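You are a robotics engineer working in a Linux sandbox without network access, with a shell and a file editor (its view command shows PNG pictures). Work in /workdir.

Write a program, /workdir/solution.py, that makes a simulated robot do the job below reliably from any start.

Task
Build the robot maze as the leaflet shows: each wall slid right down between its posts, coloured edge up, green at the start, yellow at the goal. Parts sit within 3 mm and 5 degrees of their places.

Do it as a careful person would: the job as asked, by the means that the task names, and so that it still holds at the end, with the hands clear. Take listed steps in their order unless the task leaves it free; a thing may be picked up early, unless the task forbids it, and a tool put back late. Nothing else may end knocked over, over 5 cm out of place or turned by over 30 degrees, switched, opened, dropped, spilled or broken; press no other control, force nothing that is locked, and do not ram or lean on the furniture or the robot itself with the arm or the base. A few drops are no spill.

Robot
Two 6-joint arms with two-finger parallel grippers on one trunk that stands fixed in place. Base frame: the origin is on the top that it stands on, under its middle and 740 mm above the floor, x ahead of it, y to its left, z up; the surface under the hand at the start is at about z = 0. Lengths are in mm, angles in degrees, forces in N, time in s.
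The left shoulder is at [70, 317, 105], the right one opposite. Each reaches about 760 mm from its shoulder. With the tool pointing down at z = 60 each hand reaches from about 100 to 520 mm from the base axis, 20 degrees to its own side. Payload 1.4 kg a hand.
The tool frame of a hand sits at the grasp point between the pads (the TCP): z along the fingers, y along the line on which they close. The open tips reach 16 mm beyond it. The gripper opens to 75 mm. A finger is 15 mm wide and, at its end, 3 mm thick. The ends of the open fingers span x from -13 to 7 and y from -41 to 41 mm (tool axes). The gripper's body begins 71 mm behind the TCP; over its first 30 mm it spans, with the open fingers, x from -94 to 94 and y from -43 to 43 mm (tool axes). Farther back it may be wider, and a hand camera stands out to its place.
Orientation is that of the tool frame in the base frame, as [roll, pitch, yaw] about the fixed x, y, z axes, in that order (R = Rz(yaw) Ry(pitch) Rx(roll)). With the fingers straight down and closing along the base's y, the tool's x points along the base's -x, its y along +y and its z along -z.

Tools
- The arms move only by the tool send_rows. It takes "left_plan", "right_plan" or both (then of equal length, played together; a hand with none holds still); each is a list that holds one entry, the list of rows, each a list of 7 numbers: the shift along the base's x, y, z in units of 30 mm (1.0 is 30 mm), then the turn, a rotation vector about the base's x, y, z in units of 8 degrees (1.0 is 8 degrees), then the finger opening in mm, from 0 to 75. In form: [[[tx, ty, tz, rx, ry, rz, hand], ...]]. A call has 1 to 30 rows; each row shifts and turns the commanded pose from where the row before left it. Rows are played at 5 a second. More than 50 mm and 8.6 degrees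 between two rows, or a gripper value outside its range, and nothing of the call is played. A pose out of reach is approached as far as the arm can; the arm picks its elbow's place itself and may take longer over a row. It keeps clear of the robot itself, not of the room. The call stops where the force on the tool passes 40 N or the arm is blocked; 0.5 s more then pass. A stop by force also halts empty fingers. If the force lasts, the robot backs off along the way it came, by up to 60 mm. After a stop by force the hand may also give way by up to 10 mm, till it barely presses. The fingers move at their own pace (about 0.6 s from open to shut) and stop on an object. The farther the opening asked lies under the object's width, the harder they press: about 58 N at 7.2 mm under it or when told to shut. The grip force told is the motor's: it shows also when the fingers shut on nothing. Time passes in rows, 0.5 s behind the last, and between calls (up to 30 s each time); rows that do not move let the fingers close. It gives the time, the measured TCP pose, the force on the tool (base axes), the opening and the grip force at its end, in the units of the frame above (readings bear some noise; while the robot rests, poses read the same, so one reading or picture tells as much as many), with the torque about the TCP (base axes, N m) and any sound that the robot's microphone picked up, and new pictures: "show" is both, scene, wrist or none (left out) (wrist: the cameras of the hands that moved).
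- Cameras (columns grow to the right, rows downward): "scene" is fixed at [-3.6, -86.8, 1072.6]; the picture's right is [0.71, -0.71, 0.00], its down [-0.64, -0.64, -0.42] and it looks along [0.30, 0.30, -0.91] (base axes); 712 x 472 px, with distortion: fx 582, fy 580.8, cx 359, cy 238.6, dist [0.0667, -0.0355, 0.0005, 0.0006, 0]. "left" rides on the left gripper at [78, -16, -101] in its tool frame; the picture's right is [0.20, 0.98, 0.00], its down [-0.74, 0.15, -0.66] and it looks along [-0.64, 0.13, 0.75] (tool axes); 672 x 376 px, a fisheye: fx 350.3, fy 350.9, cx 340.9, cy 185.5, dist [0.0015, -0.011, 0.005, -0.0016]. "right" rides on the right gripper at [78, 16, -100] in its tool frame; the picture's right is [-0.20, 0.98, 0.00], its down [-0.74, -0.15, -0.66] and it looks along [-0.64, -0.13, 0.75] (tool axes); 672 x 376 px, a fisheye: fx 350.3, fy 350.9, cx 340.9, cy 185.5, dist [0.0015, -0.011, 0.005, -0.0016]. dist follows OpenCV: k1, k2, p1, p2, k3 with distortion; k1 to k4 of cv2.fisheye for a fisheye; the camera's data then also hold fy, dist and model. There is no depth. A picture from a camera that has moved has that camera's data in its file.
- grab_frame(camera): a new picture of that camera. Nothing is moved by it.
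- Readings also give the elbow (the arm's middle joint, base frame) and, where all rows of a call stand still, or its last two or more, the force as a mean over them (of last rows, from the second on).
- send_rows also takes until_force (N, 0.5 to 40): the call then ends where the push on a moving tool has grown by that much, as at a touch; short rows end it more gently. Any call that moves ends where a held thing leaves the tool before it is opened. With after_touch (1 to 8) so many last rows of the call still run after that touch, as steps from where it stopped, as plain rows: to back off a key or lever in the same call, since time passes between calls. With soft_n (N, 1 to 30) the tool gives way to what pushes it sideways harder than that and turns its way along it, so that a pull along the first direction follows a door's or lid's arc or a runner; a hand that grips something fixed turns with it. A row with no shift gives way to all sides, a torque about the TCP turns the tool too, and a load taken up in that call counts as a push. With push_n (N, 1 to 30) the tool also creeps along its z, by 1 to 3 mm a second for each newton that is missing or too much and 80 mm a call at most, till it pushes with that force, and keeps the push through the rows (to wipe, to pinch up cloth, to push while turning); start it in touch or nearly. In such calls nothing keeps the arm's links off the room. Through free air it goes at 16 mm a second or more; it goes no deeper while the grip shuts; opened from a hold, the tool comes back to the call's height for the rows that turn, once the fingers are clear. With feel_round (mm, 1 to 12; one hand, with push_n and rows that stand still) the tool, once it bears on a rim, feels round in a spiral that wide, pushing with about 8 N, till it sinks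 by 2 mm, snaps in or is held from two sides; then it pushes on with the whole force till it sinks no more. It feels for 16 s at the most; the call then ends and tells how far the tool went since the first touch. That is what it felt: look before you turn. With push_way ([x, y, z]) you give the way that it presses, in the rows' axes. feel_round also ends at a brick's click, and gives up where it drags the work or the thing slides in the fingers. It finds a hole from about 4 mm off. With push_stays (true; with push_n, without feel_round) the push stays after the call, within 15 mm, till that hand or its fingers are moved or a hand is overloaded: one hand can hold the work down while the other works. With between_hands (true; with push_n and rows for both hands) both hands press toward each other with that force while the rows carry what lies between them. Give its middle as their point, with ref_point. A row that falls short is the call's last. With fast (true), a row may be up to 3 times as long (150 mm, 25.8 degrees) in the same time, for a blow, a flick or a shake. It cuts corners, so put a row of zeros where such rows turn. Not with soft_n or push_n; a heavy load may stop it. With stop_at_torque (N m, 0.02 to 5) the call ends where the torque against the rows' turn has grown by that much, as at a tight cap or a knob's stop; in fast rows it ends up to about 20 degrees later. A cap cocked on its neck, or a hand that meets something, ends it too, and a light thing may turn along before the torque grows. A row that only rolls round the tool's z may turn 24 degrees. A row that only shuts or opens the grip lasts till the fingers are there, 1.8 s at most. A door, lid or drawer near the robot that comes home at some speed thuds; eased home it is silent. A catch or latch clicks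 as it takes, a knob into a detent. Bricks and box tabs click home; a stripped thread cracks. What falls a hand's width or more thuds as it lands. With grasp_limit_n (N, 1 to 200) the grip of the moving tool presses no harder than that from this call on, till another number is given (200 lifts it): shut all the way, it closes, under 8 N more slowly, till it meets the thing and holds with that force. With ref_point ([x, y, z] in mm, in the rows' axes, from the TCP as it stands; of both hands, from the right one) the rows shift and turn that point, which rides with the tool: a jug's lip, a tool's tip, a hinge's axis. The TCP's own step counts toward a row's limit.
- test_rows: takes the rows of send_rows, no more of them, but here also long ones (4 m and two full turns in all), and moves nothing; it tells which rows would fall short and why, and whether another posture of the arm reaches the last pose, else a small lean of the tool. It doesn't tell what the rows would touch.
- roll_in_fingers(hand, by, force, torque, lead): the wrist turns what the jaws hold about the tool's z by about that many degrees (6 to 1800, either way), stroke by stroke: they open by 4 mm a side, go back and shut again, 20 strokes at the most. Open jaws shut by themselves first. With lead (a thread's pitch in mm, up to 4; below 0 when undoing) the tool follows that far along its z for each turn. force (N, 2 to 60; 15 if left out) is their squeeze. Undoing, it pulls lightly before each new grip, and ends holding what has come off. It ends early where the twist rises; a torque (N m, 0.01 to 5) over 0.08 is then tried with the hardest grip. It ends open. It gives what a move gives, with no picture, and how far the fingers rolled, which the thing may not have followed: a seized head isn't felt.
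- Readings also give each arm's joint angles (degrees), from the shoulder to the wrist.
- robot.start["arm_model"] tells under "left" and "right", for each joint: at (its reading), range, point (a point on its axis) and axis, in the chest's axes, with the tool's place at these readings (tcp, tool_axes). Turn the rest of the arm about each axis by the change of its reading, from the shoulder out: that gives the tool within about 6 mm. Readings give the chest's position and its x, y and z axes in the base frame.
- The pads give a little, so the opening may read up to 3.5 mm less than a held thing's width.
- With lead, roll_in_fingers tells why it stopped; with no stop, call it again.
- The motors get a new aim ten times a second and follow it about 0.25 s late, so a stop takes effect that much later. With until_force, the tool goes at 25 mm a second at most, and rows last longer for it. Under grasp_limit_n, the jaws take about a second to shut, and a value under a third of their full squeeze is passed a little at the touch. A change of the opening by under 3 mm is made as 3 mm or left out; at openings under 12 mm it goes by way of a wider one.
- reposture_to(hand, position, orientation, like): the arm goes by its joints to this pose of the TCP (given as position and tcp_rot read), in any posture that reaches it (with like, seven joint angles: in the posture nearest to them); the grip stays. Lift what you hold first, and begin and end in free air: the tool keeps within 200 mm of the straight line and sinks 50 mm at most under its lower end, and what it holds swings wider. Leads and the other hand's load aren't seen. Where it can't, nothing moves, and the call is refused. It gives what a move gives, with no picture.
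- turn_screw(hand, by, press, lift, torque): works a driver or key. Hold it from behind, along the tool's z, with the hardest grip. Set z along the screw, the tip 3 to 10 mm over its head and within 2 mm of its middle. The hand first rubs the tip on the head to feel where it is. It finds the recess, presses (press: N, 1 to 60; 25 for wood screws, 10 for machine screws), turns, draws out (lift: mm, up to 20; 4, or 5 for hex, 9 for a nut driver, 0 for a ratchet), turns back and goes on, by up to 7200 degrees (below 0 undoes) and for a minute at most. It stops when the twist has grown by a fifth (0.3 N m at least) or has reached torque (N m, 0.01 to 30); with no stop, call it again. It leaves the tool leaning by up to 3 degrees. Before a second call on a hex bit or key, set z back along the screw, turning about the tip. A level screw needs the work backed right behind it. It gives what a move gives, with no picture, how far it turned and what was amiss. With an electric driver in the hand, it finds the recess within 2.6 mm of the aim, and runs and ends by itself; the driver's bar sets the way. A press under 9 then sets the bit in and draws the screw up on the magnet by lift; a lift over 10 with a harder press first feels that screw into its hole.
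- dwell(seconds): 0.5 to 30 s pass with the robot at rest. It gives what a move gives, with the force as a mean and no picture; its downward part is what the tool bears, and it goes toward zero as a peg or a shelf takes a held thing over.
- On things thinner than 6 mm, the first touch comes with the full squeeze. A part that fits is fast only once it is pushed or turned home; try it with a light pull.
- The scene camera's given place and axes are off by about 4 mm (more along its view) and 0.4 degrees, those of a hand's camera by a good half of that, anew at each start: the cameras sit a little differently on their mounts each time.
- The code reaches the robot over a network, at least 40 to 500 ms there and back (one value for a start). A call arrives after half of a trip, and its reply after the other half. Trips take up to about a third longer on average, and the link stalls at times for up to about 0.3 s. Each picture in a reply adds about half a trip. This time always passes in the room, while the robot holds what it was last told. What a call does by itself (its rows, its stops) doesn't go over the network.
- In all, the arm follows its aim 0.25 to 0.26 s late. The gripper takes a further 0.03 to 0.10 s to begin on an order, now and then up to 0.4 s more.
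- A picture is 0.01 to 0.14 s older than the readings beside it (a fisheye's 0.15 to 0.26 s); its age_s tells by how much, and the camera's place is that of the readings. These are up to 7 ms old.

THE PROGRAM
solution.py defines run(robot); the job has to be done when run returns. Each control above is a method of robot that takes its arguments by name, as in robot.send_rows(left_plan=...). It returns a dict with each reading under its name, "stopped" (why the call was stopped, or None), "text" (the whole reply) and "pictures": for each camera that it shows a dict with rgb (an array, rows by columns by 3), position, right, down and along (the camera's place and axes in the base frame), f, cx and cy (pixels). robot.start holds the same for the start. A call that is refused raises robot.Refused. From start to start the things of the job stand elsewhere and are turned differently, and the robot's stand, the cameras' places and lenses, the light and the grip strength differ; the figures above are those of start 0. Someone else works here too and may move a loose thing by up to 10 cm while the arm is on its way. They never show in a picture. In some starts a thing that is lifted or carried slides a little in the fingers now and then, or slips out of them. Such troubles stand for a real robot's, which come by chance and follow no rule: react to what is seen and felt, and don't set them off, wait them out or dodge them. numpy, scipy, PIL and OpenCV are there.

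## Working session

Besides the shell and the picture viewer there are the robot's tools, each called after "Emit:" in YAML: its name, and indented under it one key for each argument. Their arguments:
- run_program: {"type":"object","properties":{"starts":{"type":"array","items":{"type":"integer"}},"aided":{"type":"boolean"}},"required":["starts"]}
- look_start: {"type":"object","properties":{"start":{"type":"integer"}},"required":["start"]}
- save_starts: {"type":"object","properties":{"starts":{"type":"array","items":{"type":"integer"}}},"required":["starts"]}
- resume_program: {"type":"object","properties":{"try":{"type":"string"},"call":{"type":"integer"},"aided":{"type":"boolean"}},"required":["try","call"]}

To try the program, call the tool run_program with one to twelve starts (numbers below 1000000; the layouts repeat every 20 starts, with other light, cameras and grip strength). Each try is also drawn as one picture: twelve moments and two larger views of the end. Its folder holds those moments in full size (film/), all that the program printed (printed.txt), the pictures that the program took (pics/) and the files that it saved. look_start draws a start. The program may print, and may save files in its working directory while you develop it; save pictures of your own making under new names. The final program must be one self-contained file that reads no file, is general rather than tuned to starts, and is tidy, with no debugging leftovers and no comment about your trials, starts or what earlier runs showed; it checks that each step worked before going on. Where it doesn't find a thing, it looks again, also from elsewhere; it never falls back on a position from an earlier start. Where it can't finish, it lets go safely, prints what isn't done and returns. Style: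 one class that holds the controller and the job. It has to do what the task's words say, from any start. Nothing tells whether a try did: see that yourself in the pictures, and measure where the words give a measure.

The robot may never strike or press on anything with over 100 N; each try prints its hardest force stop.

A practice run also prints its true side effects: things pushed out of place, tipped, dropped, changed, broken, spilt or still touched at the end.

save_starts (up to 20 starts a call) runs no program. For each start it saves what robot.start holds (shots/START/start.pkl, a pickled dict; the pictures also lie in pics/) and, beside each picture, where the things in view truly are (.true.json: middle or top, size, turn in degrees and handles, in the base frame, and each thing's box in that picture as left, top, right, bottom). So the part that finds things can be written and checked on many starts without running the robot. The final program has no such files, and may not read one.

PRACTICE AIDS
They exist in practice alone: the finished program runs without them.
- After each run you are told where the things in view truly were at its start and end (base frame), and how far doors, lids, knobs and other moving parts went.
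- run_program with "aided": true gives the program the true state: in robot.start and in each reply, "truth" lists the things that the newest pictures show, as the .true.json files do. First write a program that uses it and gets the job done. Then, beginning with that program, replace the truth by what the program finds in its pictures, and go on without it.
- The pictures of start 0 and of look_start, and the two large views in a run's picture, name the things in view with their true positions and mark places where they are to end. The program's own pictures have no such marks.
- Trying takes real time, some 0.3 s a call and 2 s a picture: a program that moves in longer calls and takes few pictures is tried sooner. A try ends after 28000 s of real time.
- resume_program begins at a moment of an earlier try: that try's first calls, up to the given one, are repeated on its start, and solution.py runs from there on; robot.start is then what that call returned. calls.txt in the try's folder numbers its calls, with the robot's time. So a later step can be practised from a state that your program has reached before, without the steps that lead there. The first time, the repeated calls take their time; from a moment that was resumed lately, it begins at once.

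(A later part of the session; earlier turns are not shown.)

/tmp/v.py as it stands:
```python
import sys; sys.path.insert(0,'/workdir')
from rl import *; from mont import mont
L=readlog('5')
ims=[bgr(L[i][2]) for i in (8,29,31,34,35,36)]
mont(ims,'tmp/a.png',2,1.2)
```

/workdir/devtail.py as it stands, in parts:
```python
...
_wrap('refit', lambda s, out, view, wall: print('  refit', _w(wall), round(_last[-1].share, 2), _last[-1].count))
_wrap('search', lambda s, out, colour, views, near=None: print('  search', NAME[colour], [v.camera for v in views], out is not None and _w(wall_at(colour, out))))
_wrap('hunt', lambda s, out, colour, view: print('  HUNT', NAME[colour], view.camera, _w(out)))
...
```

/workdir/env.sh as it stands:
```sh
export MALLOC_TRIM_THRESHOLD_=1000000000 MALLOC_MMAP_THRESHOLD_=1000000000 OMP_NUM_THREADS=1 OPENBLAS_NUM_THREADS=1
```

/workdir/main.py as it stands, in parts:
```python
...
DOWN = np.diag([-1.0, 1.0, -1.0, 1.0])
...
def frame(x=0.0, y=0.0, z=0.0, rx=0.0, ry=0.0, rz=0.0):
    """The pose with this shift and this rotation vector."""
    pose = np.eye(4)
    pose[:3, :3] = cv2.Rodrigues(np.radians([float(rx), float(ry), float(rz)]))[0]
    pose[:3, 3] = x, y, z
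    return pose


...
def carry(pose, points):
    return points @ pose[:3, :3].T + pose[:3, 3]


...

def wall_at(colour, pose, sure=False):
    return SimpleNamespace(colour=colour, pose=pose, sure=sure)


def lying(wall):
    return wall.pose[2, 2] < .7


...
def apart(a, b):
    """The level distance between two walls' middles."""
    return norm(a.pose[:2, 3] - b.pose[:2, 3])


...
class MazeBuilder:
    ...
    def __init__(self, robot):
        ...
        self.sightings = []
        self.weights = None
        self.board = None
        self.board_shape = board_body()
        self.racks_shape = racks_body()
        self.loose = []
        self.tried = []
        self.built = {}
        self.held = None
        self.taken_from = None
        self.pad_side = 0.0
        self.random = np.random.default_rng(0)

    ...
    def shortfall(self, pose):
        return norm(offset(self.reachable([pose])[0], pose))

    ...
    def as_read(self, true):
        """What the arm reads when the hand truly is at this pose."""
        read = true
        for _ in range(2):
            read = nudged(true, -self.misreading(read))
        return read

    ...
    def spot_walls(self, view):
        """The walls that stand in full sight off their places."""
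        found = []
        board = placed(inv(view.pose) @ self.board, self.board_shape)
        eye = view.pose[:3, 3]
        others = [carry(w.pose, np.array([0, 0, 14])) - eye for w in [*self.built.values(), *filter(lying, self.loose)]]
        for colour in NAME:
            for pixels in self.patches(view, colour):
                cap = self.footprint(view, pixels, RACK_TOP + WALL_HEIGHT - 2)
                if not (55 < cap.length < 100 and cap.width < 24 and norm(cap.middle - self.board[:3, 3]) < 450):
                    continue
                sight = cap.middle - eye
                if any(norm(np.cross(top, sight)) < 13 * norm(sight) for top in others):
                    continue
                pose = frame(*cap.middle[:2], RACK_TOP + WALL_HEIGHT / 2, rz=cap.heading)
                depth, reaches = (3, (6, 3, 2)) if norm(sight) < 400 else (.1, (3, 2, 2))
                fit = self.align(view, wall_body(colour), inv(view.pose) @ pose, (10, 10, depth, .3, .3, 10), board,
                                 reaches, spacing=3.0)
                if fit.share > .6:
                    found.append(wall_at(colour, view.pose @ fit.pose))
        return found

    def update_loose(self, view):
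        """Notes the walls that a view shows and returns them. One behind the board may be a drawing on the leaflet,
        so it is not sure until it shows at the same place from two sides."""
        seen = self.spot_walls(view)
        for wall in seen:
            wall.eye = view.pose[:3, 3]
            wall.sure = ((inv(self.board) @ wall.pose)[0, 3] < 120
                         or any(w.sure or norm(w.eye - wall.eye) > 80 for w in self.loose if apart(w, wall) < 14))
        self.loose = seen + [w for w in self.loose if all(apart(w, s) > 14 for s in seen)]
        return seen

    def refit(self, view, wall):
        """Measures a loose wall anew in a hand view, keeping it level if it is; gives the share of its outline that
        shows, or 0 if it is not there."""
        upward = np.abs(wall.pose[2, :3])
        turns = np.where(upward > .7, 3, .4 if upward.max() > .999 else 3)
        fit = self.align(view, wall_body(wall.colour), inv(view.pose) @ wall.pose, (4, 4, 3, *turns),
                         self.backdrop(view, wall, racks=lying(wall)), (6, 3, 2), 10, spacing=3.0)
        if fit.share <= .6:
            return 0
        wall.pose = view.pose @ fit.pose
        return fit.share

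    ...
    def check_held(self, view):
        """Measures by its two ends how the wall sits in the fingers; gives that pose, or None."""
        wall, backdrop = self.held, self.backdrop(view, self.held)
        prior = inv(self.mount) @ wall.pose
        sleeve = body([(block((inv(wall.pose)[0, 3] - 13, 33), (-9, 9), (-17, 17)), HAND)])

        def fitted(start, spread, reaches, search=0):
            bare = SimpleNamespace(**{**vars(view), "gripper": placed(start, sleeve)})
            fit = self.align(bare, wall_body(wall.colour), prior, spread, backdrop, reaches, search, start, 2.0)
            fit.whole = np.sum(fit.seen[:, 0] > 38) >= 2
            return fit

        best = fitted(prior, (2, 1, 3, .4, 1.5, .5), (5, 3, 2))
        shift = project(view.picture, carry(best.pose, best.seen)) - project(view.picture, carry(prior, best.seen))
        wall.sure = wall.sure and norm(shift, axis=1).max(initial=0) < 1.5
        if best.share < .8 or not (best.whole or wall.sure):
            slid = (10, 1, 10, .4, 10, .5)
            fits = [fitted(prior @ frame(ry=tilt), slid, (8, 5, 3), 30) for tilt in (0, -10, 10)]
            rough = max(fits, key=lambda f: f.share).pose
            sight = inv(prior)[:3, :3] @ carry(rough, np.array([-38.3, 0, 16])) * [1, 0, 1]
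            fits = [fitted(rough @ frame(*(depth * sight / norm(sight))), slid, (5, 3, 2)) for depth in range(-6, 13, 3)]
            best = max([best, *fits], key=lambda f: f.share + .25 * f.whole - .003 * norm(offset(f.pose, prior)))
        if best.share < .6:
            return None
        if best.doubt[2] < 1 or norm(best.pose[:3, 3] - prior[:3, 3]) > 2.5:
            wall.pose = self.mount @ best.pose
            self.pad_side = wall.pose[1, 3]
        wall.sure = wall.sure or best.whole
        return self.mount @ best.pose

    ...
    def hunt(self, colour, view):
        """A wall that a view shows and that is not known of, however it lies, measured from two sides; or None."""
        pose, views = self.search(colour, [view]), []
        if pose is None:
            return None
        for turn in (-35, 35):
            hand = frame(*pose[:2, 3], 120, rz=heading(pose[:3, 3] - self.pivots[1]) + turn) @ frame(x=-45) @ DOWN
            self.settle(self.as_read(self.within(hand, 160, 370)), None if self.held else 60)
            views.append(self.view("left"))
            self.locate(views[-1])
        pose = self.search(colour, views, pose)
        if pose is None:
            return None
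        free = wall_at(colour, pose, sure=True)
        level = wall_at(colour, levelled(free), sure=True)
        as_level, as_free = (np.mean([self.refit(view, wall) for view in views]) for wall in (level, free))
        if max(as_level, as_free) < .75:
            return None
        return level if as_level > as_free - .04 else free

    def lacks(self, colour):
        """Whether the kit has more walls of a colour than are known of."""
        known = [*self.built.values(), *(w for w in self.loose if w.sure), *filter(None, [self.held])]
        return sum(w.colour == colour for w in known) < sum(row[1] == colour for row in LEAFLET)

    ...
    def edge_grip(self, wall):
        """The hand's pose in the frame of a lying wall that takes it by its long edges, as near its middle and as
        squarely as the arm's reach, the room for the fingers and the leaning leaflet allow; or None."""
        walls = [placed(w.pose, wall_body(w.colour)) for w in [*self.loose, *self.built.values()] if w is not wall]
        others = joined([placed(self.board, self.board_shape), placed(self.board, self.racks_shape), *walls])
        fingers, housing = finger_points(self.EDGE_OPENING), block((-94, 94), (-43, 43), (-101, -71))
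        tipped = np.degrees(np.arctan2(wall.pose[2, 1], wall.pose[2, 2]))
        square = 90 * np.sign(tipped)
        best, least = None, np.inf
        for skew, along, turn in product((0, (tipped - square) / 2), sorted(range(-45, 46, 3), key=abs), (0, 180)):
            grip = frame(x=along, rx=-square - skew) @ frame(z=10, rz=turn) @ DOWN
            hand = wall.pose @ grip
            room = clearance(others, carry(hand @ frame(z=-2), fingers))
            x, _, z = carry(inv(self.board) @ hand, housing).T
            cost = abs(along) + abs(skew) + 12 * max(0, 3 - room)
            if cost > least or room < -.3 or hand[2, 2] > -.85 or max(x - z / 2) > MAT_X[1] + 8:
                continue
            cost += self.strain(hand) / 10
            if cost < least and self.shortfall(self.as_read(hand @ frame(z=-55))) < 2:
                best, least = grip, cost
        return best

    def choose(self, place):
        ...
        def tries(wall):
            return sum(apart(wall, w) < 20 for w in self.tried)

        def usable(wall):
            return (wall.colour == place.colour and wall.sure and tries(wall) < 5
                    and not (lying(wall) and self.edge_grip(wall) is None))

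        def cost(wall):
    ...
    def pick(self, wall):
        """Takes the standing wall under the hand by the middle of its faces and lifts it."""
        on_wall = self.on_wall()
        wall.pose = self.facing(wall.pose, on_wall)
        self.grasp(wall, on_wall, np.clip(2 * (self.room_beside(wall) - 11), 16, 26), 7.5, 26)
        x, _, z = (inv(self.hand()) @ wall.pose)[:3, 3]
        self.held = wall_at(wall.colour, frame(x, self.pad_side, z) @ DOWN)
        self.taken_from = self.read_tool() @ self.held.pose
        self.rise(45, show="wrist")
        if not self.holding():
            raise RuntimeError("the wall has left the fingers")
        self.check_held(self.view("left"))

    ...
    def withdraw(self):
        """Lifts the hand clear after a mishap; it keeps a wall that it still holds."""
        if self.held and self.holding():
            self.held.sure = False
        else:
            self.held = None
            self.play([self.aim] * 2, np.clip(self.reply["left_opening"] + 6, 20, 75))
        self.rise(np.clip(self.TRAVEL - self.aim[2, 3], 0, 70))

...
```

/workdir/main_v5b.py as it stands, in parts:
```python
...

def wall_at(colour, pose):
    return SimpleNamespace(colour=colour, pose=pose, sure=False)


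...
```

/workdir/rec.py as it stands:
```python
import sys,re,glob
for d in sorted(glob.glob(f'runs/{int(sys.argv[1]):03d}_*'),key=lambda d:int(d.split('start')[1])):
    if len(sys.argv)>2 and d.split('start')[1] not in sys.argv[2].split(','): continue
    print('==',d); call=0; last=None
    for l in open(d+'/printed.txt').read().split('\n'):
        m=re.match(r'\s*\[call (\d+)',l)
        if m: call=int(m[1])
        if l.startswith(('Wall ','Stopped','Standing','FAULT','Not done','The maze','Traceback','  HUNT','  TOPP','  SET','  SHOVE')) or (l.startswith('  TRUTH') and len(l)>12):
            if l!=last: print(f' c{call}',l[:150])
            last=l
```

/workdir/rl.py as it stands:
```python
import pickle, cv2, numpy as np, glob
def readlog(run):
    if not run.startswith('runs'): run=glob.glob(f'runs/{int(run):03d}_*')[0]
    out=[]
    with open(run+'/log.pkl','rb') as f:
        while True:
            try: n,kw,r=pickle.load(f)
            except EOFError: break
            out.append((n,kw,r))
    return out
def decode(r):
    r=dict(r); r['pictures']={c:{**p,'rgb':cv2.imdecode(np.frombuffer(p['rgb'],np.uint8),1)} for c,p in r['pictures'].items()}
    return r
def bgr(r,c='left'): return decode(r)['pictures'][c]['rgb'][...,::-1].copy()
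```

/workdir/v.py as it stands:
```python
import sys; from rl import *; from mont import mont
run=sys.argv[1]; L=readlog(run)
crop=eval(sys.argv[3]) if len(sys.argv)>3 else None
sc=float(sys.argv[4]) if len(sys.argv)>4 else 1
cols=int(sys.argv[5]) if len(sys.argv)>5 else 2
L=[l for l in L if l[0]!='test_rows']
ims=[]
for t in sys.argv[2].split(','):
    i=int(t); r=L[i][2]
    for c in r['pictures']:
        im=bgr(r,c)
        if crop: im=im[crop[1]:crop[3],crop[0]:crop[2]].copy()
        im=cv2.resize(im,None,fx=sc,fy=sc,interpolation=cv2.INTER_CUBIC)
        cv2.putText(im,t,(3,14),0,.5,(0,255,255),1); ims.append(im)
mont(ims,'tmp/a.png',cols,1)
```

```bash
cd /workdir && source env.sh && python - <<'E'
s=open('main.py').read()
def rep(a,b,n=1):
    global s
    assert s.count(a)==n,(s.count(a),a)
    s=s.replace(a,b)
rep('''        for skew, along, turn in product((0, (tipped - square) / 2), sorted(range(-45, 46, 3), key=abs), (0, 180)):
''','''        skews = 0, np.clip(tipped - square, -12, 12)
        for skew, along, turn in product(skews, sorted(range(-45, 46, 3), key=abs), (0, 180)):
''')
rep("self.shortfall(self.as_read(hand @ frame(z=-55))) < 2:","self.shortfall(self.as_read(hand @ frame(z=-38))) < 3:")
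old=s[s.index("    def update_loose(self, view):"):s.index("    def refit(self, view, wall):")]
rep(old,'''    def update_loose(self, view):
        """Notes the standing walls that a view shows and returns them."""
        seen = self.spot_walls(view)
        self.loose = seen + [w for w in self.loose if all(apart(w, s) > 14 for s in seen)]
        return seen

''')
rep('''        """The walls that stand in full sight off their places."""
''','''        """The walls that stand in full sight off their places. Red, green or yellow bars behind the board are left
        out, as the leaflet there has such drawings."""
''')
rep('''                if not (55 < cap.length < 100 and cap.width < 24 and norm(cap.middle - self.board[:3, 3]) < 450):
                    continue
                sight = cap.middle - eye
                if any(''','''                x, y, _ = carry(inv(self.board), cap.middle)
                if not (55 < cap.length < 100 and cap.width < 24 and np.hypot(x, y) < 450):
                    continue
                sight = cap.middle - eye
                if x > (200 if abs(y) > 200 else 120) or any(''')
rep('''def wall_at(colour, pose, sure=False):
    return SimpleNamespace(colour=colour, pose=pose, sure=sure)
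''','''def wall_at(colour, pose):
    return SimpleNamespace(colour=colour, pose=pose)
''')
rep(", sure=True)",")",4)
rep("known = [*self.built.values(), *(w for w in self.loose if w.sure), *filter(None, [self.held])]","known = [*self.built.values(), *self.loose, *filter(None, [self.held])]")
rep('''            return (wall.colour == place.colour and wall.sure and tries(wall) < 5
                    and not (lying(wall) and self.edge_grip(wall) is None))
''','''            return wall.colour == place.colour and tries(wall) < 5 and not (lying(wall) and self.edge_grip(wall) is None)
''')
rep("wall.sure = wall.sure and norm(shift","self.both_ends_seen = self.both_ends_seen and norm(shift")
rep("(best.whole or wall.sure)","(best.whole or self.both_ends_seen)")
rep("wall.sure = wall.sure or best.whole","self.both_ends_seen = self.both_ends_seen or best.whole")
rep("            self.held.sure = False\n","            self.both_ends_seen = False\n")
rep("        self.held = None\n        self.taken_from = None\n","        self.held = None\n        self.both_ends_seen = False\n        self.taken_from = None\n")
rep("        self.held = wall_at(wall.colour, frame(x, self.pad_side, z) @ DOWN)\n","        self.held, self.both_ends_seen = wall_at(wall.colour, frame(x, self.pad_side, z) @ DOWN), False\n")
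open('main.py','w').write(s)
E
grep -n "sure\b" main.py; sed -i "s/wall_at(colour, out)/wall_at(colour, out)/" devtail.py; cat main.py devtail.py faults1.py > solution.py; python -c "import solution"
```

```text
(no output)
```

Emit:
run_program:
  starts: [1,4,7,13,14,16]
  aided: true

```text
start 1: the program ran to its end; ended at 860 s after 279 calls; force stops 0; side effects: none; picture: runs/022_start1/film.png
truly, at the start (base frame, mm): red-topped wall middle [238.0, 506.0, 23.0], turned -90.0 degrees; red-topped wall middle [284.0, 54.0, 23.0], turned -90.0 degrees; red-topped wall middle [330.0, 506.0, 23.0], turned -90.0 degrees; red-topped wall middle [376.0, 54.0, 23.0], turned -90.0 degrees; yellow-topped wall middle [284.0, 506.0, 23.0], turned -90.0 degrees; green-topped wall middle [330.0, 54.0, 23.0], turned -90.0 degrees; red-topped wall middle [376.0, 506.0, 23.0], turned -90.0 degrees; red-topped wall middle [422.0, 506.0, 23.0], turned -90.0 degrees; red-topped wall middle [238.0, 54.0, 23.0], turned -90.0 degrees; red-topped wall middle [422.0, 54.0, 23.0], turned -90.0 degrees; red scrap tray middle [315.0, -185.0, 13.0], turned -90.0 degrees; new servo middle [275.0, -470.0, 24.0], turned -82.0 degrees; leaflet middle [587.0, -450.0, 133.0], turned -90.0 degrees; burnt servo middle [405.0, -565.0, 24.0], turned -102.0 degrees; scanner head middle [284.0, -565.0, 19.0], turned -75.0 degrees
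truly, at the end (base frame, mm): red-topped wall middle [375.0, 415.0, 28.0], turned 180.0 degrees; red-topped wall middle [285.0, 325.0, 28.0], turned 0.0 degrees; red-topped wall middle [420.0, 370.0, 28.0], turned -90.0 degrees; red-topped wall middle [375.0, 235.0, 28.0], turned 0.0 degrees; yellow-topped wall middle [420.0, 190.0, 28.0], turned 90.0 degrees; green-topped wall middle [285.0, 415.0, 28.0], turned 0.0 degrees; red-topped wall middle [240.0, 190.0, 28.0], turned 90.0 degrees; red-topped wall middle [420.0, 280.0, 28.0], turned 90.0 degrees; red-topped wall middle [285.0, 145.0, 28.0], turned 0.0 degrees; red-topped wall middle [240.0, 280.0, 28.0], turned -90.0 degrees; red scrap tray middle [315.0, -185.0, 13.0], turned -90.0 degrees; new servo middle [275.0, -470.0, 24.0], turned -82.0 degrees; leaflet middle [587.0, -450.0, 133.0], turned -90.0 degrees; burnt servo middle [405.0, -565.0, 24.0], turned -102.0 degrees; scanner head middle [284.0, -565.0, 19.0], turned -75.0 degrees
                                                                                                                                                                                                                                                                                                                                                                                                                                                                                                                                                                                                                                                                                                                                                                                                                                                                                                                                                                                                                                                                                                                                                                                                                                                                                                                                                                                                                                     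                                                                                                                                                                                                                                                                                                                                                                                                                                                                                                                                                                                                                                                                                                                                                                                                                                                                                                                                                                                                                                                                                                                                              
real 560 cpu 95

start 4: the program ran to its end; ended at 815 s after 295 calls; force stops 0; side effects: none; picture: runs/022_start4/film.png
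truly, at the start (base frame, mm): red-topped wall middle [238.0, 506.0, 23.0], turned -90.0 degrees; red-topped wall middle [284.0, 54.0, 23.0], turned -90.0 degrees; red-topped wall middle [330.0, 506.0, 23.0], turned -90.0 degrees; red-topped wall middle [376.0, 54.0, 23.0], turned -90.0 degrees; yellow-topped wall middle [284.0, 506.0, 23.0], turned -90.0 degrees; green-topped wall middle [330.0, 54.0, 23.0], turned -90.0 degrees; red-topped wall middle [376.0, 506.0, 23.0], turned -90.0 degrees; red-topped wall middle [422.0, 506.0, 23.0], turned -90.0 degrees; red-topped wall middle [238.0, 54.0, 23.0], turned -90.0 degrees; red-topped wall middle [422.0, 54.0, 23.0], turned -90.0 degrees; red scrap tray middle [315.0, -185.0, 13.0], turned -90.0 degrees; new servo middle [275.0, -470.0, 24.0], turned -82.0 degrees; leaflet middle [587.0, -450.0, 133.0], turned -90.0 degrees; burnt servo middle [405.0, -565.0, 24.0], turned -102.0 degrees; scanner head middle [284.0, -565.0, 19.0], turned -75.0 degrees
truly, at the end (base frame, mm): red-topped wall middle [375.0, 415.0, 28.0], turned 180.0 degrees; red-topped wall middle [285.0, 325.0, 28.0], turned 0.0 degrees; red-topped wall middle [420.0, 370.0, 28.0], turned -90.0 degrees; red-topped wall middle [375.0, 235.0, 28.0], turned 0.0 degrees; yellow-topped wall middle [420.0, 190.0, 28.0], turned 90.0 degrees; green-topped wall middle [285.0, 415.0, 28.0], turned 0.0 degrees; red-topped wall middle [240.0, 190.0, 28.0], turned 90.0 degrees; red-topped wall middle [420.0, 280.0, 28.0], turned 90.0 degrees; red-topped wall middle [285.0, 145.0, 28.0], turned 0.0 degrees; red-topped wall middle [240.0, 280.0, 28.0], turned -89.0 degrees; red scrap tray middle [315.0, -185.0, 13.0], turned -90.0 degrees; new servo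 middle [275.0, -470.0, 24.0], turned -82.0 degrees; leaflet middle [587.0, -450.0, 133.0], turned -90.0 degrees; burnt servo middle [405.0, -565.0, 24.0], turned -102.0 degrees; scanner head middle [284.0, -565.0, 19.0], turned -75.0 degrees
                                                                                                                                                                                                                                                                                                                                                                                                                                                                                                                                                                                                                                                                                                                                                                                                                                                                                                                                                                                                                                                                                                                                                                                                                                                                                                                                                                                                                                                                                                                                                                                                                                                                                                                                                                                                                                                                                                                                                                                                                                                                                                                                                                                                                                             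                                                                                                                                                                                                                                                                                                                                      
real 564 cpu 96

start 7: the program ran to its end; ended at 800 s after 276 calls; force stops 0; side effects: none; picture: runs/022_start7/film.png
truly, at the start (base frame, mm): red-topped wall middle [238.0, 506.0, 23.0], turned -90.0 degrees; red-topped wall middle [284.0, 54.0, 23.0], turned -90.0 degrees; red-topped wall middle [330.0, 506.0, 23.0], turned -90.0 degrees; red-topped wall middle [376.0, 54.0, 23.0], turned -90.0 degrees; yellow-topped wall middle [284.0, 506.0, 23.0], turned -90.0 degrees; green-topped wall middle [330.0, 54.0, 23.0], turned -90.0 degrees; red-topped wall middle [376.0, 506.0, 23.0], turned -90.0 degrees; red-topped wall middle [422.0, 506.0, 23.0], turned -90.0 degrees; red-topped wall middle [238.0, 54.0, 23.0], turned -90.0 degrees; red-topped wall middle [422.0, 54.0, 23.0], turned -90.0 degrees; red scrap tray middle [315.0, -185.0, 13.0], turned -90.0 degrees; new servo middle [275.0, -470.0, 24.0], turned -82.0 degrees; leaflet middle [587.0, -450.0, 133.0], turned -90.0 degrees; burnt servo middle [405.0, -565.0, 24.0], turned -102.0 degrees; scanner head middle [284.0, -565.0, 19.0], turned -75.0 degrees
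truly, at the end (base frame, mm): red-topped wall middle [375.0, 415.0, 28.0], turned 180.0 degrees; red-topped wall middle [285.0, 325.0, 28.0], turned 0.0 degrees; red-topped wall middle [420.0, 370.0, 28.0], turned -90.0 degrees; red-topped wall middle [375.0, 235.0, 28.0], turned 0.0 degrees; yellow-topped wall middle [420.0, 190.0, 28.0], turned 90.0 degrees; green-topped wall middle [285.0, 415.0, 28.0], turned 0.0 degrees; red-topped wall middle [240.0, 190.0, 28.0], turned 90.0 degrees; red-topped wall middle [240.0, 280.0, 28.0], turned 90.0 degrees; red-topped wall middle [285.0, 145.0, 28.0], turned 0.0 degrees; red-topped wall middle [420.0, 280.0, 28.0], turned -90.0 degrees; red scrap tray middle [315.0, -185.0, 13.0], turned -90.0 degrees; new servo middle [275.0, -470.0, 24.0], turned -82.0 degrees; leaflet middle [587.0, -450.0, 133.0], turned -90.0 degrees; burnt servo middle [405.0, -565.0, 24.0], turned -102.0 degrees; scanner head middle [284.0, -565.0, 19.0], turned -75.0 degrees
                                                                                                                                                                                                                                                                                                                                                                                                                                                                                                                                                                                                                                                                                                                                                                                                                                                                                                                                                                                                                                                                                                                                                                                                                                                                                                                                                                                                                                     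                                                                                                                                                                                                                                                                                                                                                                                                                                                                                                                                                                                                                                                                                                                                                                                                                                                                                                                                                                                                                                                                                                                                              
real 553 cpu 94

start 13: the program ran to its end; ended at 993 s after 337 calls; force stops 0; side effects: none; picture: runs/022_start13/film.png
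truly, at the start (base frame, mm): red-topped wall middle [206.0, 510.0, 23.0], turned 96.0 degrees; red-topped wall middle [234.0, 54.0, 23.0], turned -90.0 degrees; red-topped wall middle [280.0, 506.0, 23.0], turned -90.0 degrees; red-topped wall middle [326.0, 54.0, 23.0], turned -90.0 degrees; yellow-topped wall middle [234.0, 506.0, 23.0], turned -90.0 degrees; green-topped wall middle [280.0, 54.0, 23.0], turned -90.0 degrees; red-topped wall middle [326.0, 506.0, 23.0], turned -90.0 degrees; red-topped wall middle [372.0, 506.0, 23.0], turned -90.0 degrees; red-topped wall middle [188.0, 54.0, 23.0], turned -90.0 degrees; red-topped wall middle [372.0, 54.0, 23.0], turned -90.0 degrees; leaflet middle [537.0, -450.0, 133.0], turned -90.0 degrees; red scrap tray middle [265.0, -185.0, 13.0], turned -90.0 degrees; new servo middle [225.0, -470.0, 24.0], turned -82.0 degrees; burnt servo middle [355.0, -565.0, 24.0], turned -102.0 degrees; scanner head middle [234.0, -565.0, 19.0], turned -75.0 degrees
truly, at the end (base frame, mm): red-topped wall middle [325.0, 415.0, 28.0], turned 0.0 degrees; red-topped wall middle [235.0, 325.0, 28.0], turned 0.0 degrees; red-topped wall middle [370.0, 370.0, 28.0], turned -89.0 degrees; red-topped wall middle [325.0, 235.0, 28.0], turned 0.0 degrees; yellow-topped wall middle [370.0, 190.0, 28.0], turned 90.0 degrees; green-topped wall middle [235.0, 415.0, 28.0], turned 0.0 degrees; red-topped wall middle [101.0, 58.0, 4.0], turned 164.0 degrees; red-topped wall middle [313.0, -37.0, 4.0], turned 170.0 degrees; red-topped wall middle [235.0, 145.0, 28.0], turned 0.0 degrees; red-topped wall middle [370.0, 280.0, 28.0], turned -90.0 degrees; leaflet middle [537.0, -450.0, 133.0], turned -90.0 degrees; red scrap tray middle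 [265.0, -185.0, 13.0], turned -90.0 degrees; new servo middle [225.0, -470.0, 24.0], turned -82.0 degrees; burnt servo middle [355.0, -565.0, 24.0], turned -102.0 degrees; scanner head middle [234.0, -565.0, 19.0], turned -75.0 degrees
                                                                                                                                                                                                                                                                                                                                                                                                                                                                                                                                                                                                                                                                                                                                                                                                                                                                                                                                                                                                                                                                                                                                                                                                                                                                                                                                                                                                                                                                                                                                                                                                                                                                                                                                                                                                                                                                                                                                                                                                                                                                                                                                                                                                                                                   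                                                                                                                                                                                                                                                                                                                               
real 616 cpu 110

start 14: the program ran to its end; ended at 995 s after 345 calls; force stops 0; side effects: none; picture: runs/022_start14/film.png
truly, at the start (base frame, mm): red-topped wall middle [188.0, 506.0, 23.0], turned -90.0 degrees; red-topped wall middle [234.0, 54.0, 23.0], turned -90.0 degrees; red-topped wall middle [280.0, 506.0, 23.0], turned -90.0 degrees; red-topped wall middle [326.0, 54.0, 23.0], turned -90.0 degrees; yellow-topped wall middle [234.0, 506.0, 23.0], turned -90.0 degrees; green-topped wall middle [280.0, 54.0, 23.0], turned -90.0 degrees; red-topped wall middle [326.0, 506.0, 23.0], turned -90.0 degrees; red-topped wall middle [372.0, 506.0, 23.0], turned -90.0 degrees; red-topped wall middle [188.0, 54.0, 23.0], turned -90.0 degrees; red-topped wall middle [372.0, 54.0, 23.0], turned -90.0 degrees; leaflet middle [537.0, -450.0, 133.0], turned -90.0 degrees; red scrap tray middle [265.0, -185.0, 13.0], turned -90.0 degrees; new servo middle [225.0, -470.0, 24.0], turned -82.0 degrees; burnt servo middle [355.0, -565.0, 24.0], turned -102.0 degrees; scanner head middle [234.0, -565.0, 19.0], turned -75.0 degrees
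truly, at the end (base frame, mm): red-topped wall middle [325.0, 415.0, 28.0], turned -180.0 degrees; red-topped wall middle [235.0, 325.0, 28.0], turned 0.0 degrees; red-topped wall middle [370.0, 370.0, 28.0], turned -89.0 degrees; red-topped wall middle [325.0, 235.0, 28.0], turned 0.0 degrees; yellow-topped wall middle [370.0, 190.0, 28.0], turned 91.0 degrees; green-topped wall middle [235.0, 415.0, 28.0], turned 0.0 degrees; red-topped wall middle [190.0, 280.0, 28.0], turned 90.0 degrees; red-topped wall middle [370.0, 280.0, 28.0], turned 90.0 degrees; red-topped wall middle [235.0, 145.0, 28.0], turned 0.0 degrees; red-topped wall middle [190.0, 190.0, 28.0], turned -90.0 degrees; leaflet middle [537.0, -450.0, 133.0], turned -90.0 degrees; red scrap tray middle [265.0, -185.0, 13.0], turned -90.0 degrees; new servo middle [225.0, -470.0, 24.0], turned -82.0 degrees; burnt servo middle [355.0, -565.0, 24.0], turned -102.0 degrees; scanner head middle [234.0, -565.0, 19.0], turned -75.0 degrees
                                                                                                                                                                                                                                                                                                                                                                                                                                                                                                                                                                                                                                                                                                                                                                                                                                                                                                                                                                                                                                                                                                                                                                                                                                                                                                                                                                                                                                    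                                                                                                                                                                                                                                                                                                                                                                                                                                                                                                                                                                                                                                                                                                                                                                                                                                                                                                                                                                                                                                                                                                                                              
real 657 cpu 106

start 16: the program ran to its end; ended at 847 s after 278 calls; force stops 0; side effects: none; picture: runs/022_start16/film.png
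truly, at the start (base frame, mm): red-topped wall middle [238.0, 506.0, 23.0], turned -90.0 degrees; red-topped wall middle [284.0, 54.0, 23.0], turned -90.0 degrees; red-topped wall middle [330.0, 506.0, 23.0], turned -90.0 degrees; red-topped wall middle [376.0, 54.0, 23.0], turned -90.0 degrees; yellow-topped wall middle [284.0, 506.0, 23.0], turned -90.0 degrees; green-topped wall middle [330.0, 54.0, 23.0], turned -90.0 degrees; red-topped wall middle [376.0, 506.0, 23.0], turned -90.0 degrees; red-topped wall middle [422.0, 506.0, 23.0], turned -90.0 degrees; red-topped wall middle [238.0, 54.0, 23.0], turned -90.0 degrees; red-topped wall middle [406.0, 29.0, 23.0], turned 90.0 degrees; red scrap tray middle [315.0, -185.0, 13.0], turned -90.0 degrees; new servo middle [275.0, -470.0, 24.0], turned -82.0 degrees; leaflet middle [587.0, -450.0, 133.0], turned -90.0 degrees; burnt servo middle [405.0, -565.0, 24.0], turned -102.0 degrees; scanner head middle [284.0, -565.0, 19.0], turned -75.0 degrees
truly, at the end (base frame, mm): red-topped wall middle [420.0, 370.0, 28.0], turned -90.0 degrees; red-topped wall middle [285.0, 325.0, 28.0], turned 0.0 degrees; red-topped wall middle [240.0, 280.0, 28.0], turned 91.0 degrees; red-topped wall middle [375.0, 415.0, 28.0], turned 0.0 degrees; yellow-topped wall middle [420.0, 190.0, 28.0], turned 90.0 degrees; green-topped wall middle [285.0, 415.0, 28.0], turned 0.0 degrees; red-topped wall middle [420.0, 280.0, 28.0], turned 90.0 degrees; red-topped wall middle [240.0, 190.0, 28.0], turned 91.0 degrees; red-topped wall middle [285.0, 145.0, 28.0], turned 0.0 degrees; red-topped wall middle [375.0, 235.0, 28.0], turned -180.0 degrees; red scrap tray middle [315.0, -185.0, 13.0], turned -90.0 degrees; new servo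 middle [275.0, -470.0, 24.0], turned -82.0 degrees; leaflet middle [587.0, -450.0, 133.0], turned -90.0 degrees; burnt servo middle [405.0, -565.0, 24.0], turned -102.0 degrees; scanner head middle [284.0, -565.0, 19.0], turned -75.0 degrees
                                                                                                                                                                                                                                                                                                                                                                                                                                                                                                                                                                                                                                                                                                                                                                                                                                                                                                                                                                                                                                                                                                                                                                                                                                                                                                                                                                                                                                                                                                                                                                                                                                                                                                                                                                                                                                                                                                                                                                                                                                                                                                                                                                                                                                             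                                                                                                                                                                                                                                                                                                                                      
real 540 cpu 78
```

```bash
cd /workdir && source env.sh && python rec.py 22 13,14,1 | cut -c1-170
```

```text
== runs/022_start1
 c19 FAULT wall moved to the table
 c32   SET DOWN [355. -60.  26. 154.  90.  -3.]
 c35 Wall 2: the wall is no longer where it was.
 c41   HUNT red scene red [381.2 -55.4  19. ] yaw -119 tilt 90 pitch 0
 c48 Wall 2: the fingers did not close on the wall.
 c58   HUNT red scene red [366.3 -53.1  18.9] yaw -119 tilt 0 pitch 0
 c75 FAULT wall moved toward the robot
 c88   SET DOWN [157. 513.  29. -90. 154.  -1.]
 c91 Wall 3: the wall is no longer where it was.
 c95   HUNT red scene None
 c118 FAULT drop over slot
 c121 Wall 4: the wall has left the fingers.
 c127   HUNT red scene red [379.1 424.3  27.1] yaw -0 tilt 1 pitch -0
 c127   HUNT red scene None
 c128 FAULT green moved to the mat or board
 c140   SET DOWN [283. 186.  40.  70. 165.  -4.]
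 c143 Wall 5: the wall is no longer where it was.
 c147   HUNT red scene None
 c149   HUNT green scene green [290.4 197.5  28.4] yaw 135 tilt 0 pitch -0
 c181 FAULT drop at lift
 c188 Wall 7: the wall has left the fingers.
 c194   HUNT red scene red [379.7  63.4  22.8] yaw 89 tilt 0 pitch 0
 c194   HUNT red scene None
 c210 FAULT board belief shifted
 c217 Wall 8: the board or the held wall could not be made out.
 c227   HUNT red scene None
 c252   HUNT red left None
 c252   HUNT red scene None
 c256   HUNT red left None
 c258   HUNT red scene None
 c279 The maze is built.
== runs/022_start13
 c18 FAULT wall moved to the table
 c31   SET DOWN [ 308.  -51.   34.  -25. -176.    1.]
 c34 Wall 2: the wall is no longer where it was.
 c40   HUNT red scene red [305.6 -63.8  29.6] yaw 165 tilt 90 pitch 0
 c47 Wall 2: the fingers did not close on the wall.
 c56   HUNT red scene None
 c71 FAULT wall moved toward the robot
 c84   SET DOWN [ 103.   59.   37.  -24. -175.    0.]
 c87 Wall 3: the wall is no longer where it was.
 c93   HUNT red scene red [98.8 46.8 29.6] yaw 165 tilt 90 pitch -0
 c96 Wall 3: the fingers did not close on the wall.
 c103   HUNT red scene None
 c126 FAULT drop over slot
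 c129 Wall 4: the wall has left the fingers.
 c135   HUNT red scene red [323.3 418.8  27.2] yaw 180 tilt 1 pitch 0
 c136 FAULT green moved to the mat or board
 c148   SET DOWN [ 233.  188.   47.   66. -165.    1.]
 c151 Wall 5: the wall is no longer where it was.
 c157   HUNT green scene green [232.4 192.1  28.2] yaw 45 tilt 0 pitch 0
 c189 FAULT drop at lift
 c196 Wall 7: the wall has left the fingers.
 c202   HUNT red scene red [320.6  61.1  26.3] yaw 90 tilt 0 pitch -0
 c217 FAULT board belief shifted
 c224 Wall 8: the board or the held wall could not be made out.
 c243 Wall 9: the wall is no longer where it was.
 c247   HUNT red scene None
 c250 Wall 9: the wall is no longer where it was.
 c254   HUNT red scene None
 c256 Wall 9: the wall is no longer where it was.
 c260   HUNT red scene None
 c263 Wall 9: the wall is no longer where it was.
 c267   HUNT red scene None
 c269 Wall 9: the wall is no longer where it was.
 c275   HUNT red scene red [93.2 33.2 13.9] yaw 163 tilt 128 pitch 0
 c279 Wall 9: the fingers did not close on the wall.
 c288 Wall 10: the wall is no longer where it was.
 c292   HUNT red scene None
 c295 Wall 10: the wall is no longer where it was.
 c299   HUNT red scene None
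 c310 Wall 10: no red wall was found that can be taken.
 c323 Wall 9: no red wall was found that can be taken.
 c334 Wall 10: no red wall was found that can be taken.
 c337 Not done: the red wall at (-90, 0) of step 6; the red wall at (-90, -90) of step 6.
== runs/022_start14
 c20 FAULT wall moved to the table
 c33   SET DOWN [ 313.  -48.   29.   -0. -179.   -3.]
 c36 Wall 2: the wall is no longer where it was.
 c42   HUNT red scene red [303.7 -76.1  27.6] yaw -180 tilt 90 pitch 0
 c49 Wall 2: the fingers did not close on the wall.
 c58   HUNT red scene None
 c76 FAULT wall moved toward the robot
 c89   SET DOWN [ 112.   65.   30.    1. -178.   -3.]
 c92 Wall 3: the wall is no longer where it was.
 c99   HUNT red scene red [98.9 35.4 26.2] yaw -180 tilt 90 pitch 0
 c103 Wall 3: the fingers did not close on the wall.
 c113   HUNT red scene red [99.  53.6  4.2] yaw -3 tilt 90 pitch -0
 c137 FAULT drop over slot
 c140 Wall 4: the wall has left the fingers.
 c146   HUNT red scene red [319.  409.5  27.7] yaw -180 tilt 1 pitch -0
 c149   HUNT red scene red [97.5 26.6  7.5] yaw 175 tilt 121 pitch 6
 c150 FAULT green moved to the mat or board
 c163   SET DOWN [ 236.  195.   42.   68. -164.   -3.]
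 c166 Wall 5: the wall is no longer where it was.
 c170   HUNT red scene None
 c172   HUNT green scene green [229.6 184.4  28.7] yaw 45 tilt 0 pitch -0
 c198 Wall 6: the wall did not enter its grooves.
 c210 FAULT drop at lift
 c226 FAULT board belief shifted
 c233 Wall 8: the board or the held wall could not be made out.
 c254 Wall 9: the wall is no longer where it was.
 c260   HUNT red scene red [98.8 54.   4.6] yaw -3 tilt 90 pitch -0
 c264   TOPPLED 2.7
 c279   SET DOWN [ 234.  239.   29. -126. -125.    0.]
 c298 Wall 10: the wall is no longer where it was.
 c304   HUNT red scene red [301.2 -56.4   6.1] yaw 1 tilt 90 pitch 0
 c308   TOPPLED 3.1
 c325   SET DOWN [ 234.  239.   29. -126. -125.   -0.]
 c345 The maze is built.
```

```bash
cd /workdir && source env.sh && grep -n -B9 "HUNT red scene None" runs/022_start13/printed.txt | grep -v "call \|board" | cut -c1-150 | head -60; grep -B9 "HUNT red scene None" runs/022_start1/printed.txt | grep -v "call \|board" | cut -c1-150 | head -20; python v.py runs/022_start13 39,40,102,103 "(0,0,672,376)" 1 2; cat t_hunt.py
```

```text
82-  search red ['scene'] red [301.7 -61.6  16.7] yaw 169 tilt 106 pitch 2
84-  located False 0.0 0 [-1.16 -0.51 -4.71  0.18 -2.2   1.4 ]
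86-  search red ['left', 'left'] red [293.7 -88.6  39.4] yaw -23 tilt 18 pitch -2
87-  refit red [292.5 -92.3  38.8] yaw -23 tilt 0 pitch 0 0.11 8
88-  refit red [292.5 -92.3  38.8] yaw -23 tilt 0 pitch 0 0.0 0
89-  refit red [293.7 -88.6  39.4] yaw -23 tilt 18 pitch -2 0.1 8
90-  refit red [293.7 -88.6  39.4] yaw -23 tilt 18 pitch -2 0.0 0
91:  HUNT red scene None
--
151-  edge_grip red [98.8 46.8 29.6] yaw 165 tilt 90 pitch -0 0
154-  refit red [99.8 46.6 26.1] yaw 166 tilt 90 pitch 0 0.86 146
155-Wall 3: the fingers did not close on the wall.
159-  search red ['scene'] False
160:  HUNT red scene None
--
389-  in place left [-0.26  0.16  0.28 -0.69  0.4   0.31] 0.99
390-wall 8 t 673.4 {}
392-  refit red [94.2 40.6 23. ] yaw 163 tilt 0 pitch 0 0.14 18
393-Wall 9: the wall is no longer where it was.
397-  search red ['scene'] False
398:  HUNT red scene None
--
403-  refit red [299.8 -49.2  22.9] yaw 169 tilt 0 pitch -0 0.64 41
404-  pick red [299.8 -49.2  22.9  -0.   -0.  169.3] moved 0.0 room 100
406-  refit red [299.8 -49.2  22.9] yaw -11 tilt 0 pitch 0 0.55 87
407-Wall 9: the wall is no longer where it was.
411-  search red ['scene'] False
412:  HUNT red scene None
--
415-  in place left None 0.0
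417-  refit red [94.2 40.6 23. ] yaw 163 tilt 0 pitch 0 0.23 30
418-Wall 9: the wall is no longer where it was.
422-  search red ['scene'] False
423:  HUNT red scene None
--
428-  refit red [299.8 -49.1  23. ] yaw 169 tilt 0 pitch -0 0.63 40
429-  pick red [299.8 -49.1  23.   -0.   -0.  169.3] moved 0.0 room 100
431-  refit red [299.8 -49.1  23. ] yaw -11 tilt 0 pitch 0 0.01 2
432-Wall 9: the wall is no longer where it was.
436-  search red ['scene'] False
437:  HUNT red scene None
--
471-  refit red [297.7 -49.1  22.6] yaw 169 tilt 0 pitch -0 0.63 40
472-  pick red [297.7 -49.1  22.6  -0.    0.  169.3] moved 0.0 room 100
474-  refit red [297.7 -49.1  22.6] yaw -11 tilt 0 pitch 0 0.55 89
475-Wall 10: the wall is no longer where it was.
479-  search red ['scene'] False
480:  HUNT red scene None
--
485-  refit red [296.8 -48.6  22.5] yaw 169 tilt 0 pitch -0 0.61 39
486-  pick red [296.8 -48.6  22.5  -0.    0.  169.3] moved 0.0 room 100
488-  refit red [296.8 -48.6  22.5] yaw -11 tilt 0 pitch 0 0.0 0
489-Wall 10: the wall is no longer where it was.
493-  search red ['scene'] False
494:  HUNT red scene None
  SET DOWN [157. 513.  29. -90. 154.  -1.]
wall 2 t 278.2 {}
  refit red [379.3 511.1  22.8] yaw 90 tilt 0 pitch -0 0.02 2
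Wall 3: the wall is no longer where it was.
  search red ['scene'] False
  HUNT red scene None
--
  search red ['left', 'left'] red [378.9 423.8  27.9] yaw 1 tilt 3 pitch -0
  refit red [378.2 423.5  28.7] yaw -0 tilt 0 pitch -0 1.0 135
  refit red [379.1 424.3  27.1] yaw -0 tilt 1 pitch -0 1.0 157
  refit red [378.4 423.5  28.5] yaw -0 tilt 1 pitch -0 1.0 134
  refit red [378.9 424.   27.5] yaw -0 tilt 1 pitch -0 1.0 157
  HUNT red scene red [379.1 424.3  27.1] yaw -0 tilt 1 pitch -0
  search red ['scene'] False
  HUNT red scene None
--
  SET DOWN [283. 186.  40.  70. 165.  -4.]
wall 4 t 428.8 {}
  refit green [333.3  61.5  23. ] yaw 90 tilt 0 pitch 0 0.0 0
Wall 5: the wall is no longer where it was.
from main import *
from dl import drops
from rl import readlog, decode
import types, time, sys, pickle
np.set_printoptions(suppress=True,precision=1,linewidth=200)
S0 = readlog('runs/016_start3')[0][2]
def builder(d, extra):
    s = MazeBuilder(types.SimpleNamespace(start=decode(S0), Refused=Exception))
    s.board = d['board']; s.loose = [wall_at(*w) for w in d['loose']]; s.built = dict(enumerate(wall_at(*w) for w in d['built']))
    s.loose = [w for w in s.loose if all(apart(w, e) > 30 for e in extra)] + extra
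    views = []
    for v in d['views']:
        v = SimpleNamespace(**v); v.image = v.image.astype(np.float32); v.layers = hue_and_light(v.image); v.gripper = Body(*v.grip); views.append(v)
    return s, views
def err(d, pose):
    t = d['truth']; bx = 280 if 'start3' in d['run'] else 330
    p = frame(bx, 280, 12) @ inv(d['board']) @ pose
    return np.r_[p[:3, 3] - t['centre'], (heading(p[:3, 0]) - t['yaw'] + 90) % 180 - 90, np.degrees(np.arccos(np.clip(p[2, 2],-1,1))) - t['tilt']]
if __name__=='__main__':
  D=drops(); run=None; R=pickle.load(open('tmp/res.pkl','rb'))
  for k,d in enumerate(D):
    if d['run']!=run: extra=[]; run=d['run']
    if k==6 or k%2!=int(sys.argv[1]): 
        if k in R: extra.append(wall_at(d['colour'],R[k]))
        continue
    s,views=builder(d,extra); q=list(views[1:]); t=time.time()
    s.settle=lambda *a:None; s.locate=lambda v:True; s.view=lambda c:q.pop(0)
    ref=wall_at(0,R[k])
    st=[int(any(apart(w,ref)<25 and w.colour==d['colour'] for w in s.spot_walls(v))) for v in views]
    sh=[]; rf=s.refit; s.refit=lambda v,w:(sh.append(round(float(rf(v,w)),2)),sh[-1])[1]
    w=s.hunt(d['colour'],views[0])
    if w is None: print(k,d['truth']['tilt'],"None",sh,len(q))
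    else:
        g=s.edge_grip(w) if lying(w) else None
        s.loose.append(w)
        st2=[int(any(apart(x,ref)<25 and x.colour==d['colour'] for x in s.spot_walls(v))) for v in views]
        print(k,d['truth']['tilt'],err(d,w.pose),'lying' if lying(w) else 'stands',sh,None if g is None else (round(g[0,3]),round(s.strain(w.pose@g))),round(time.time()-t,1),flush=True)
    extra.append(wall_at(d['colour'],R[k]))
```

View /workdir/tmp/a.png

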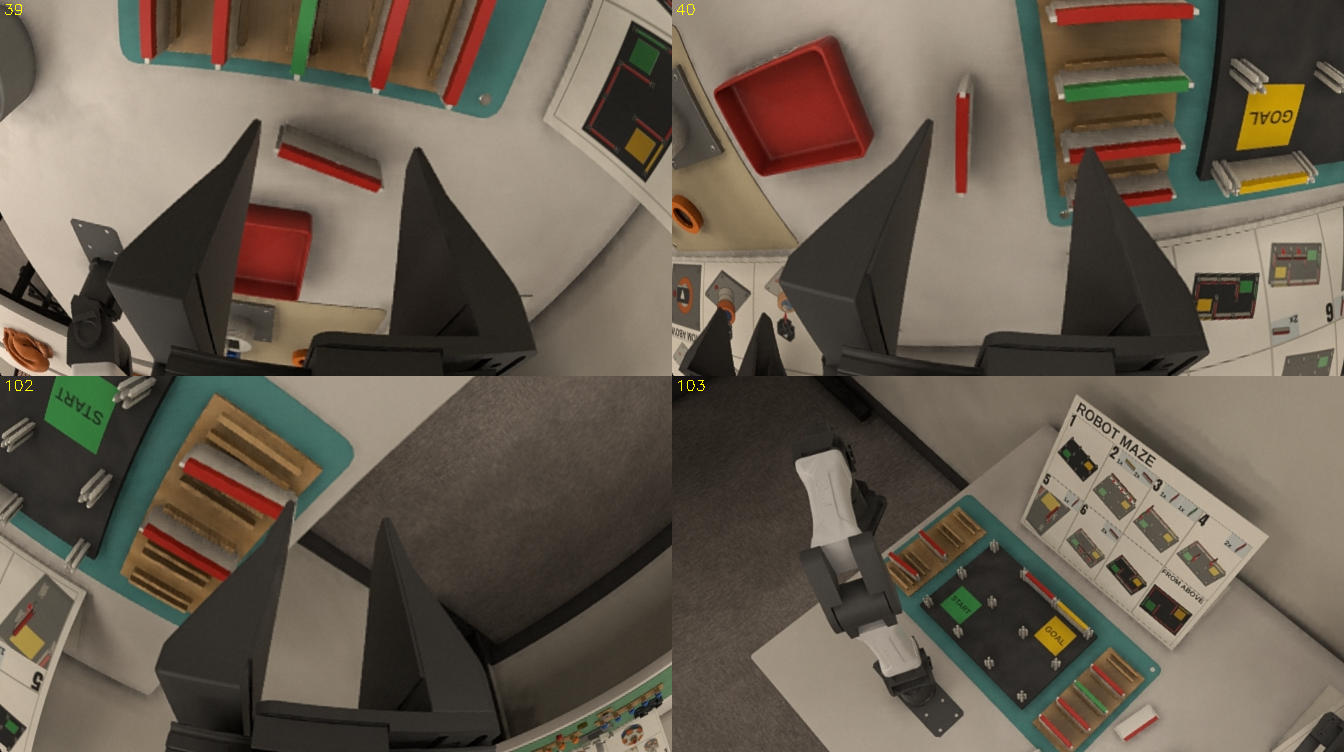

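```bash
cd /workdir && source env.sh && mkdir -p hunts && cat > dumphunts.py <<'E'
import sys,pickle,io,contextlib,os,copy
from rl import *
import numpy as np, cv2
class End(BaseException): pass
class Replay:
    class Refused(Exception): pass
    def __init__(s,run):
        s.L=[l for l in readlog(run) if l[0]!='test_rows']; s.i=0; s.start=decode(s.L[0][2]); s.truth=[]
    def __getattr__(s,name):
        if name.startswith('_'): raise AttributeError(name)
        def call(**kw):
            s.i+=1
            if s.i>=len(s.L) or s.L[s.i][0]!=name: raise End()
            r=decode(s.L[s.i][2])
            if r.get('truth'): s.truth=r['truth']
            return r
        return call
def pack(v):
    p=dict(v.picture); p['rgb']=cv2.imencode('.png',p['rgb'])[1].tobytes()
    return dict(camera=v.camera,picture=p,pose=v.pose.copy(),gripper=tuple(v.gripper))
for run in sys.argv[1:]:
    out='hunts/'+os.path.basename(run)+'.pkl'
    if os.path.exists(out): continue
    ns={}; exec(open(run+'/solution.py').read(),ns); B=ns['MazeBuilder']; H=[]
    hunt,search=B.hunt,B.search
    r=Replay(run)
    def h(s,colour,view):
        d=dict(run=run,call=r.i,colour=colour,board=s.board.copy(),loose=[(w.colour,w.pose.copy()) for w in s.loose],built=[(w.colour,w.pose.copy()) for w in s.built.values()],
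               held=s.held and (s.held.colour,s.held.pose.copy()),mount=s.mount,views=[pack(view)],truth=[t for t in r.truth if 'wall' in t['name']])
        H.append(d); w=hunt(s,colour,view); d['result']=w and w.pose.copy(); d['truth2']=[t for t in r.truth if 'wall' in t['name']]; return w
    def se(s,colour,views,near=None):
        if near is not None: H[-1]['views']+=[pack(v) for v in views]
        return search(s,colour,views,near)
    B.hunt,B.search=h,se
    with contextlib.redirect_stdout(io.StringIO()):
        try: B(r).run()
        except End: pass
    pickle.dump(H,open(out,'wb')); print(run,r.i,len(r.L),len(H),flush=True)
E
(python dumphunts.py runs/022_start{13,1,4} runs/019_start{1,3,5,6,7,9} runs/018_start{10,11,12,13,14} > tmp/dh0.txt 2>&1 &) ; python dumphunts.py runs/022_start{14,7,16} runs/019_start{16,17,18,19,20,21} runs/018_start{15,2,4,8,9} > tmp/dh1.txt 2>&1 ; cat tmp/dh0.txt tmp/dh1.txt
```

```text
Still running in the background as job /tmp/bash_jobs.1000/5da811dfe402 (pid 6550).
```

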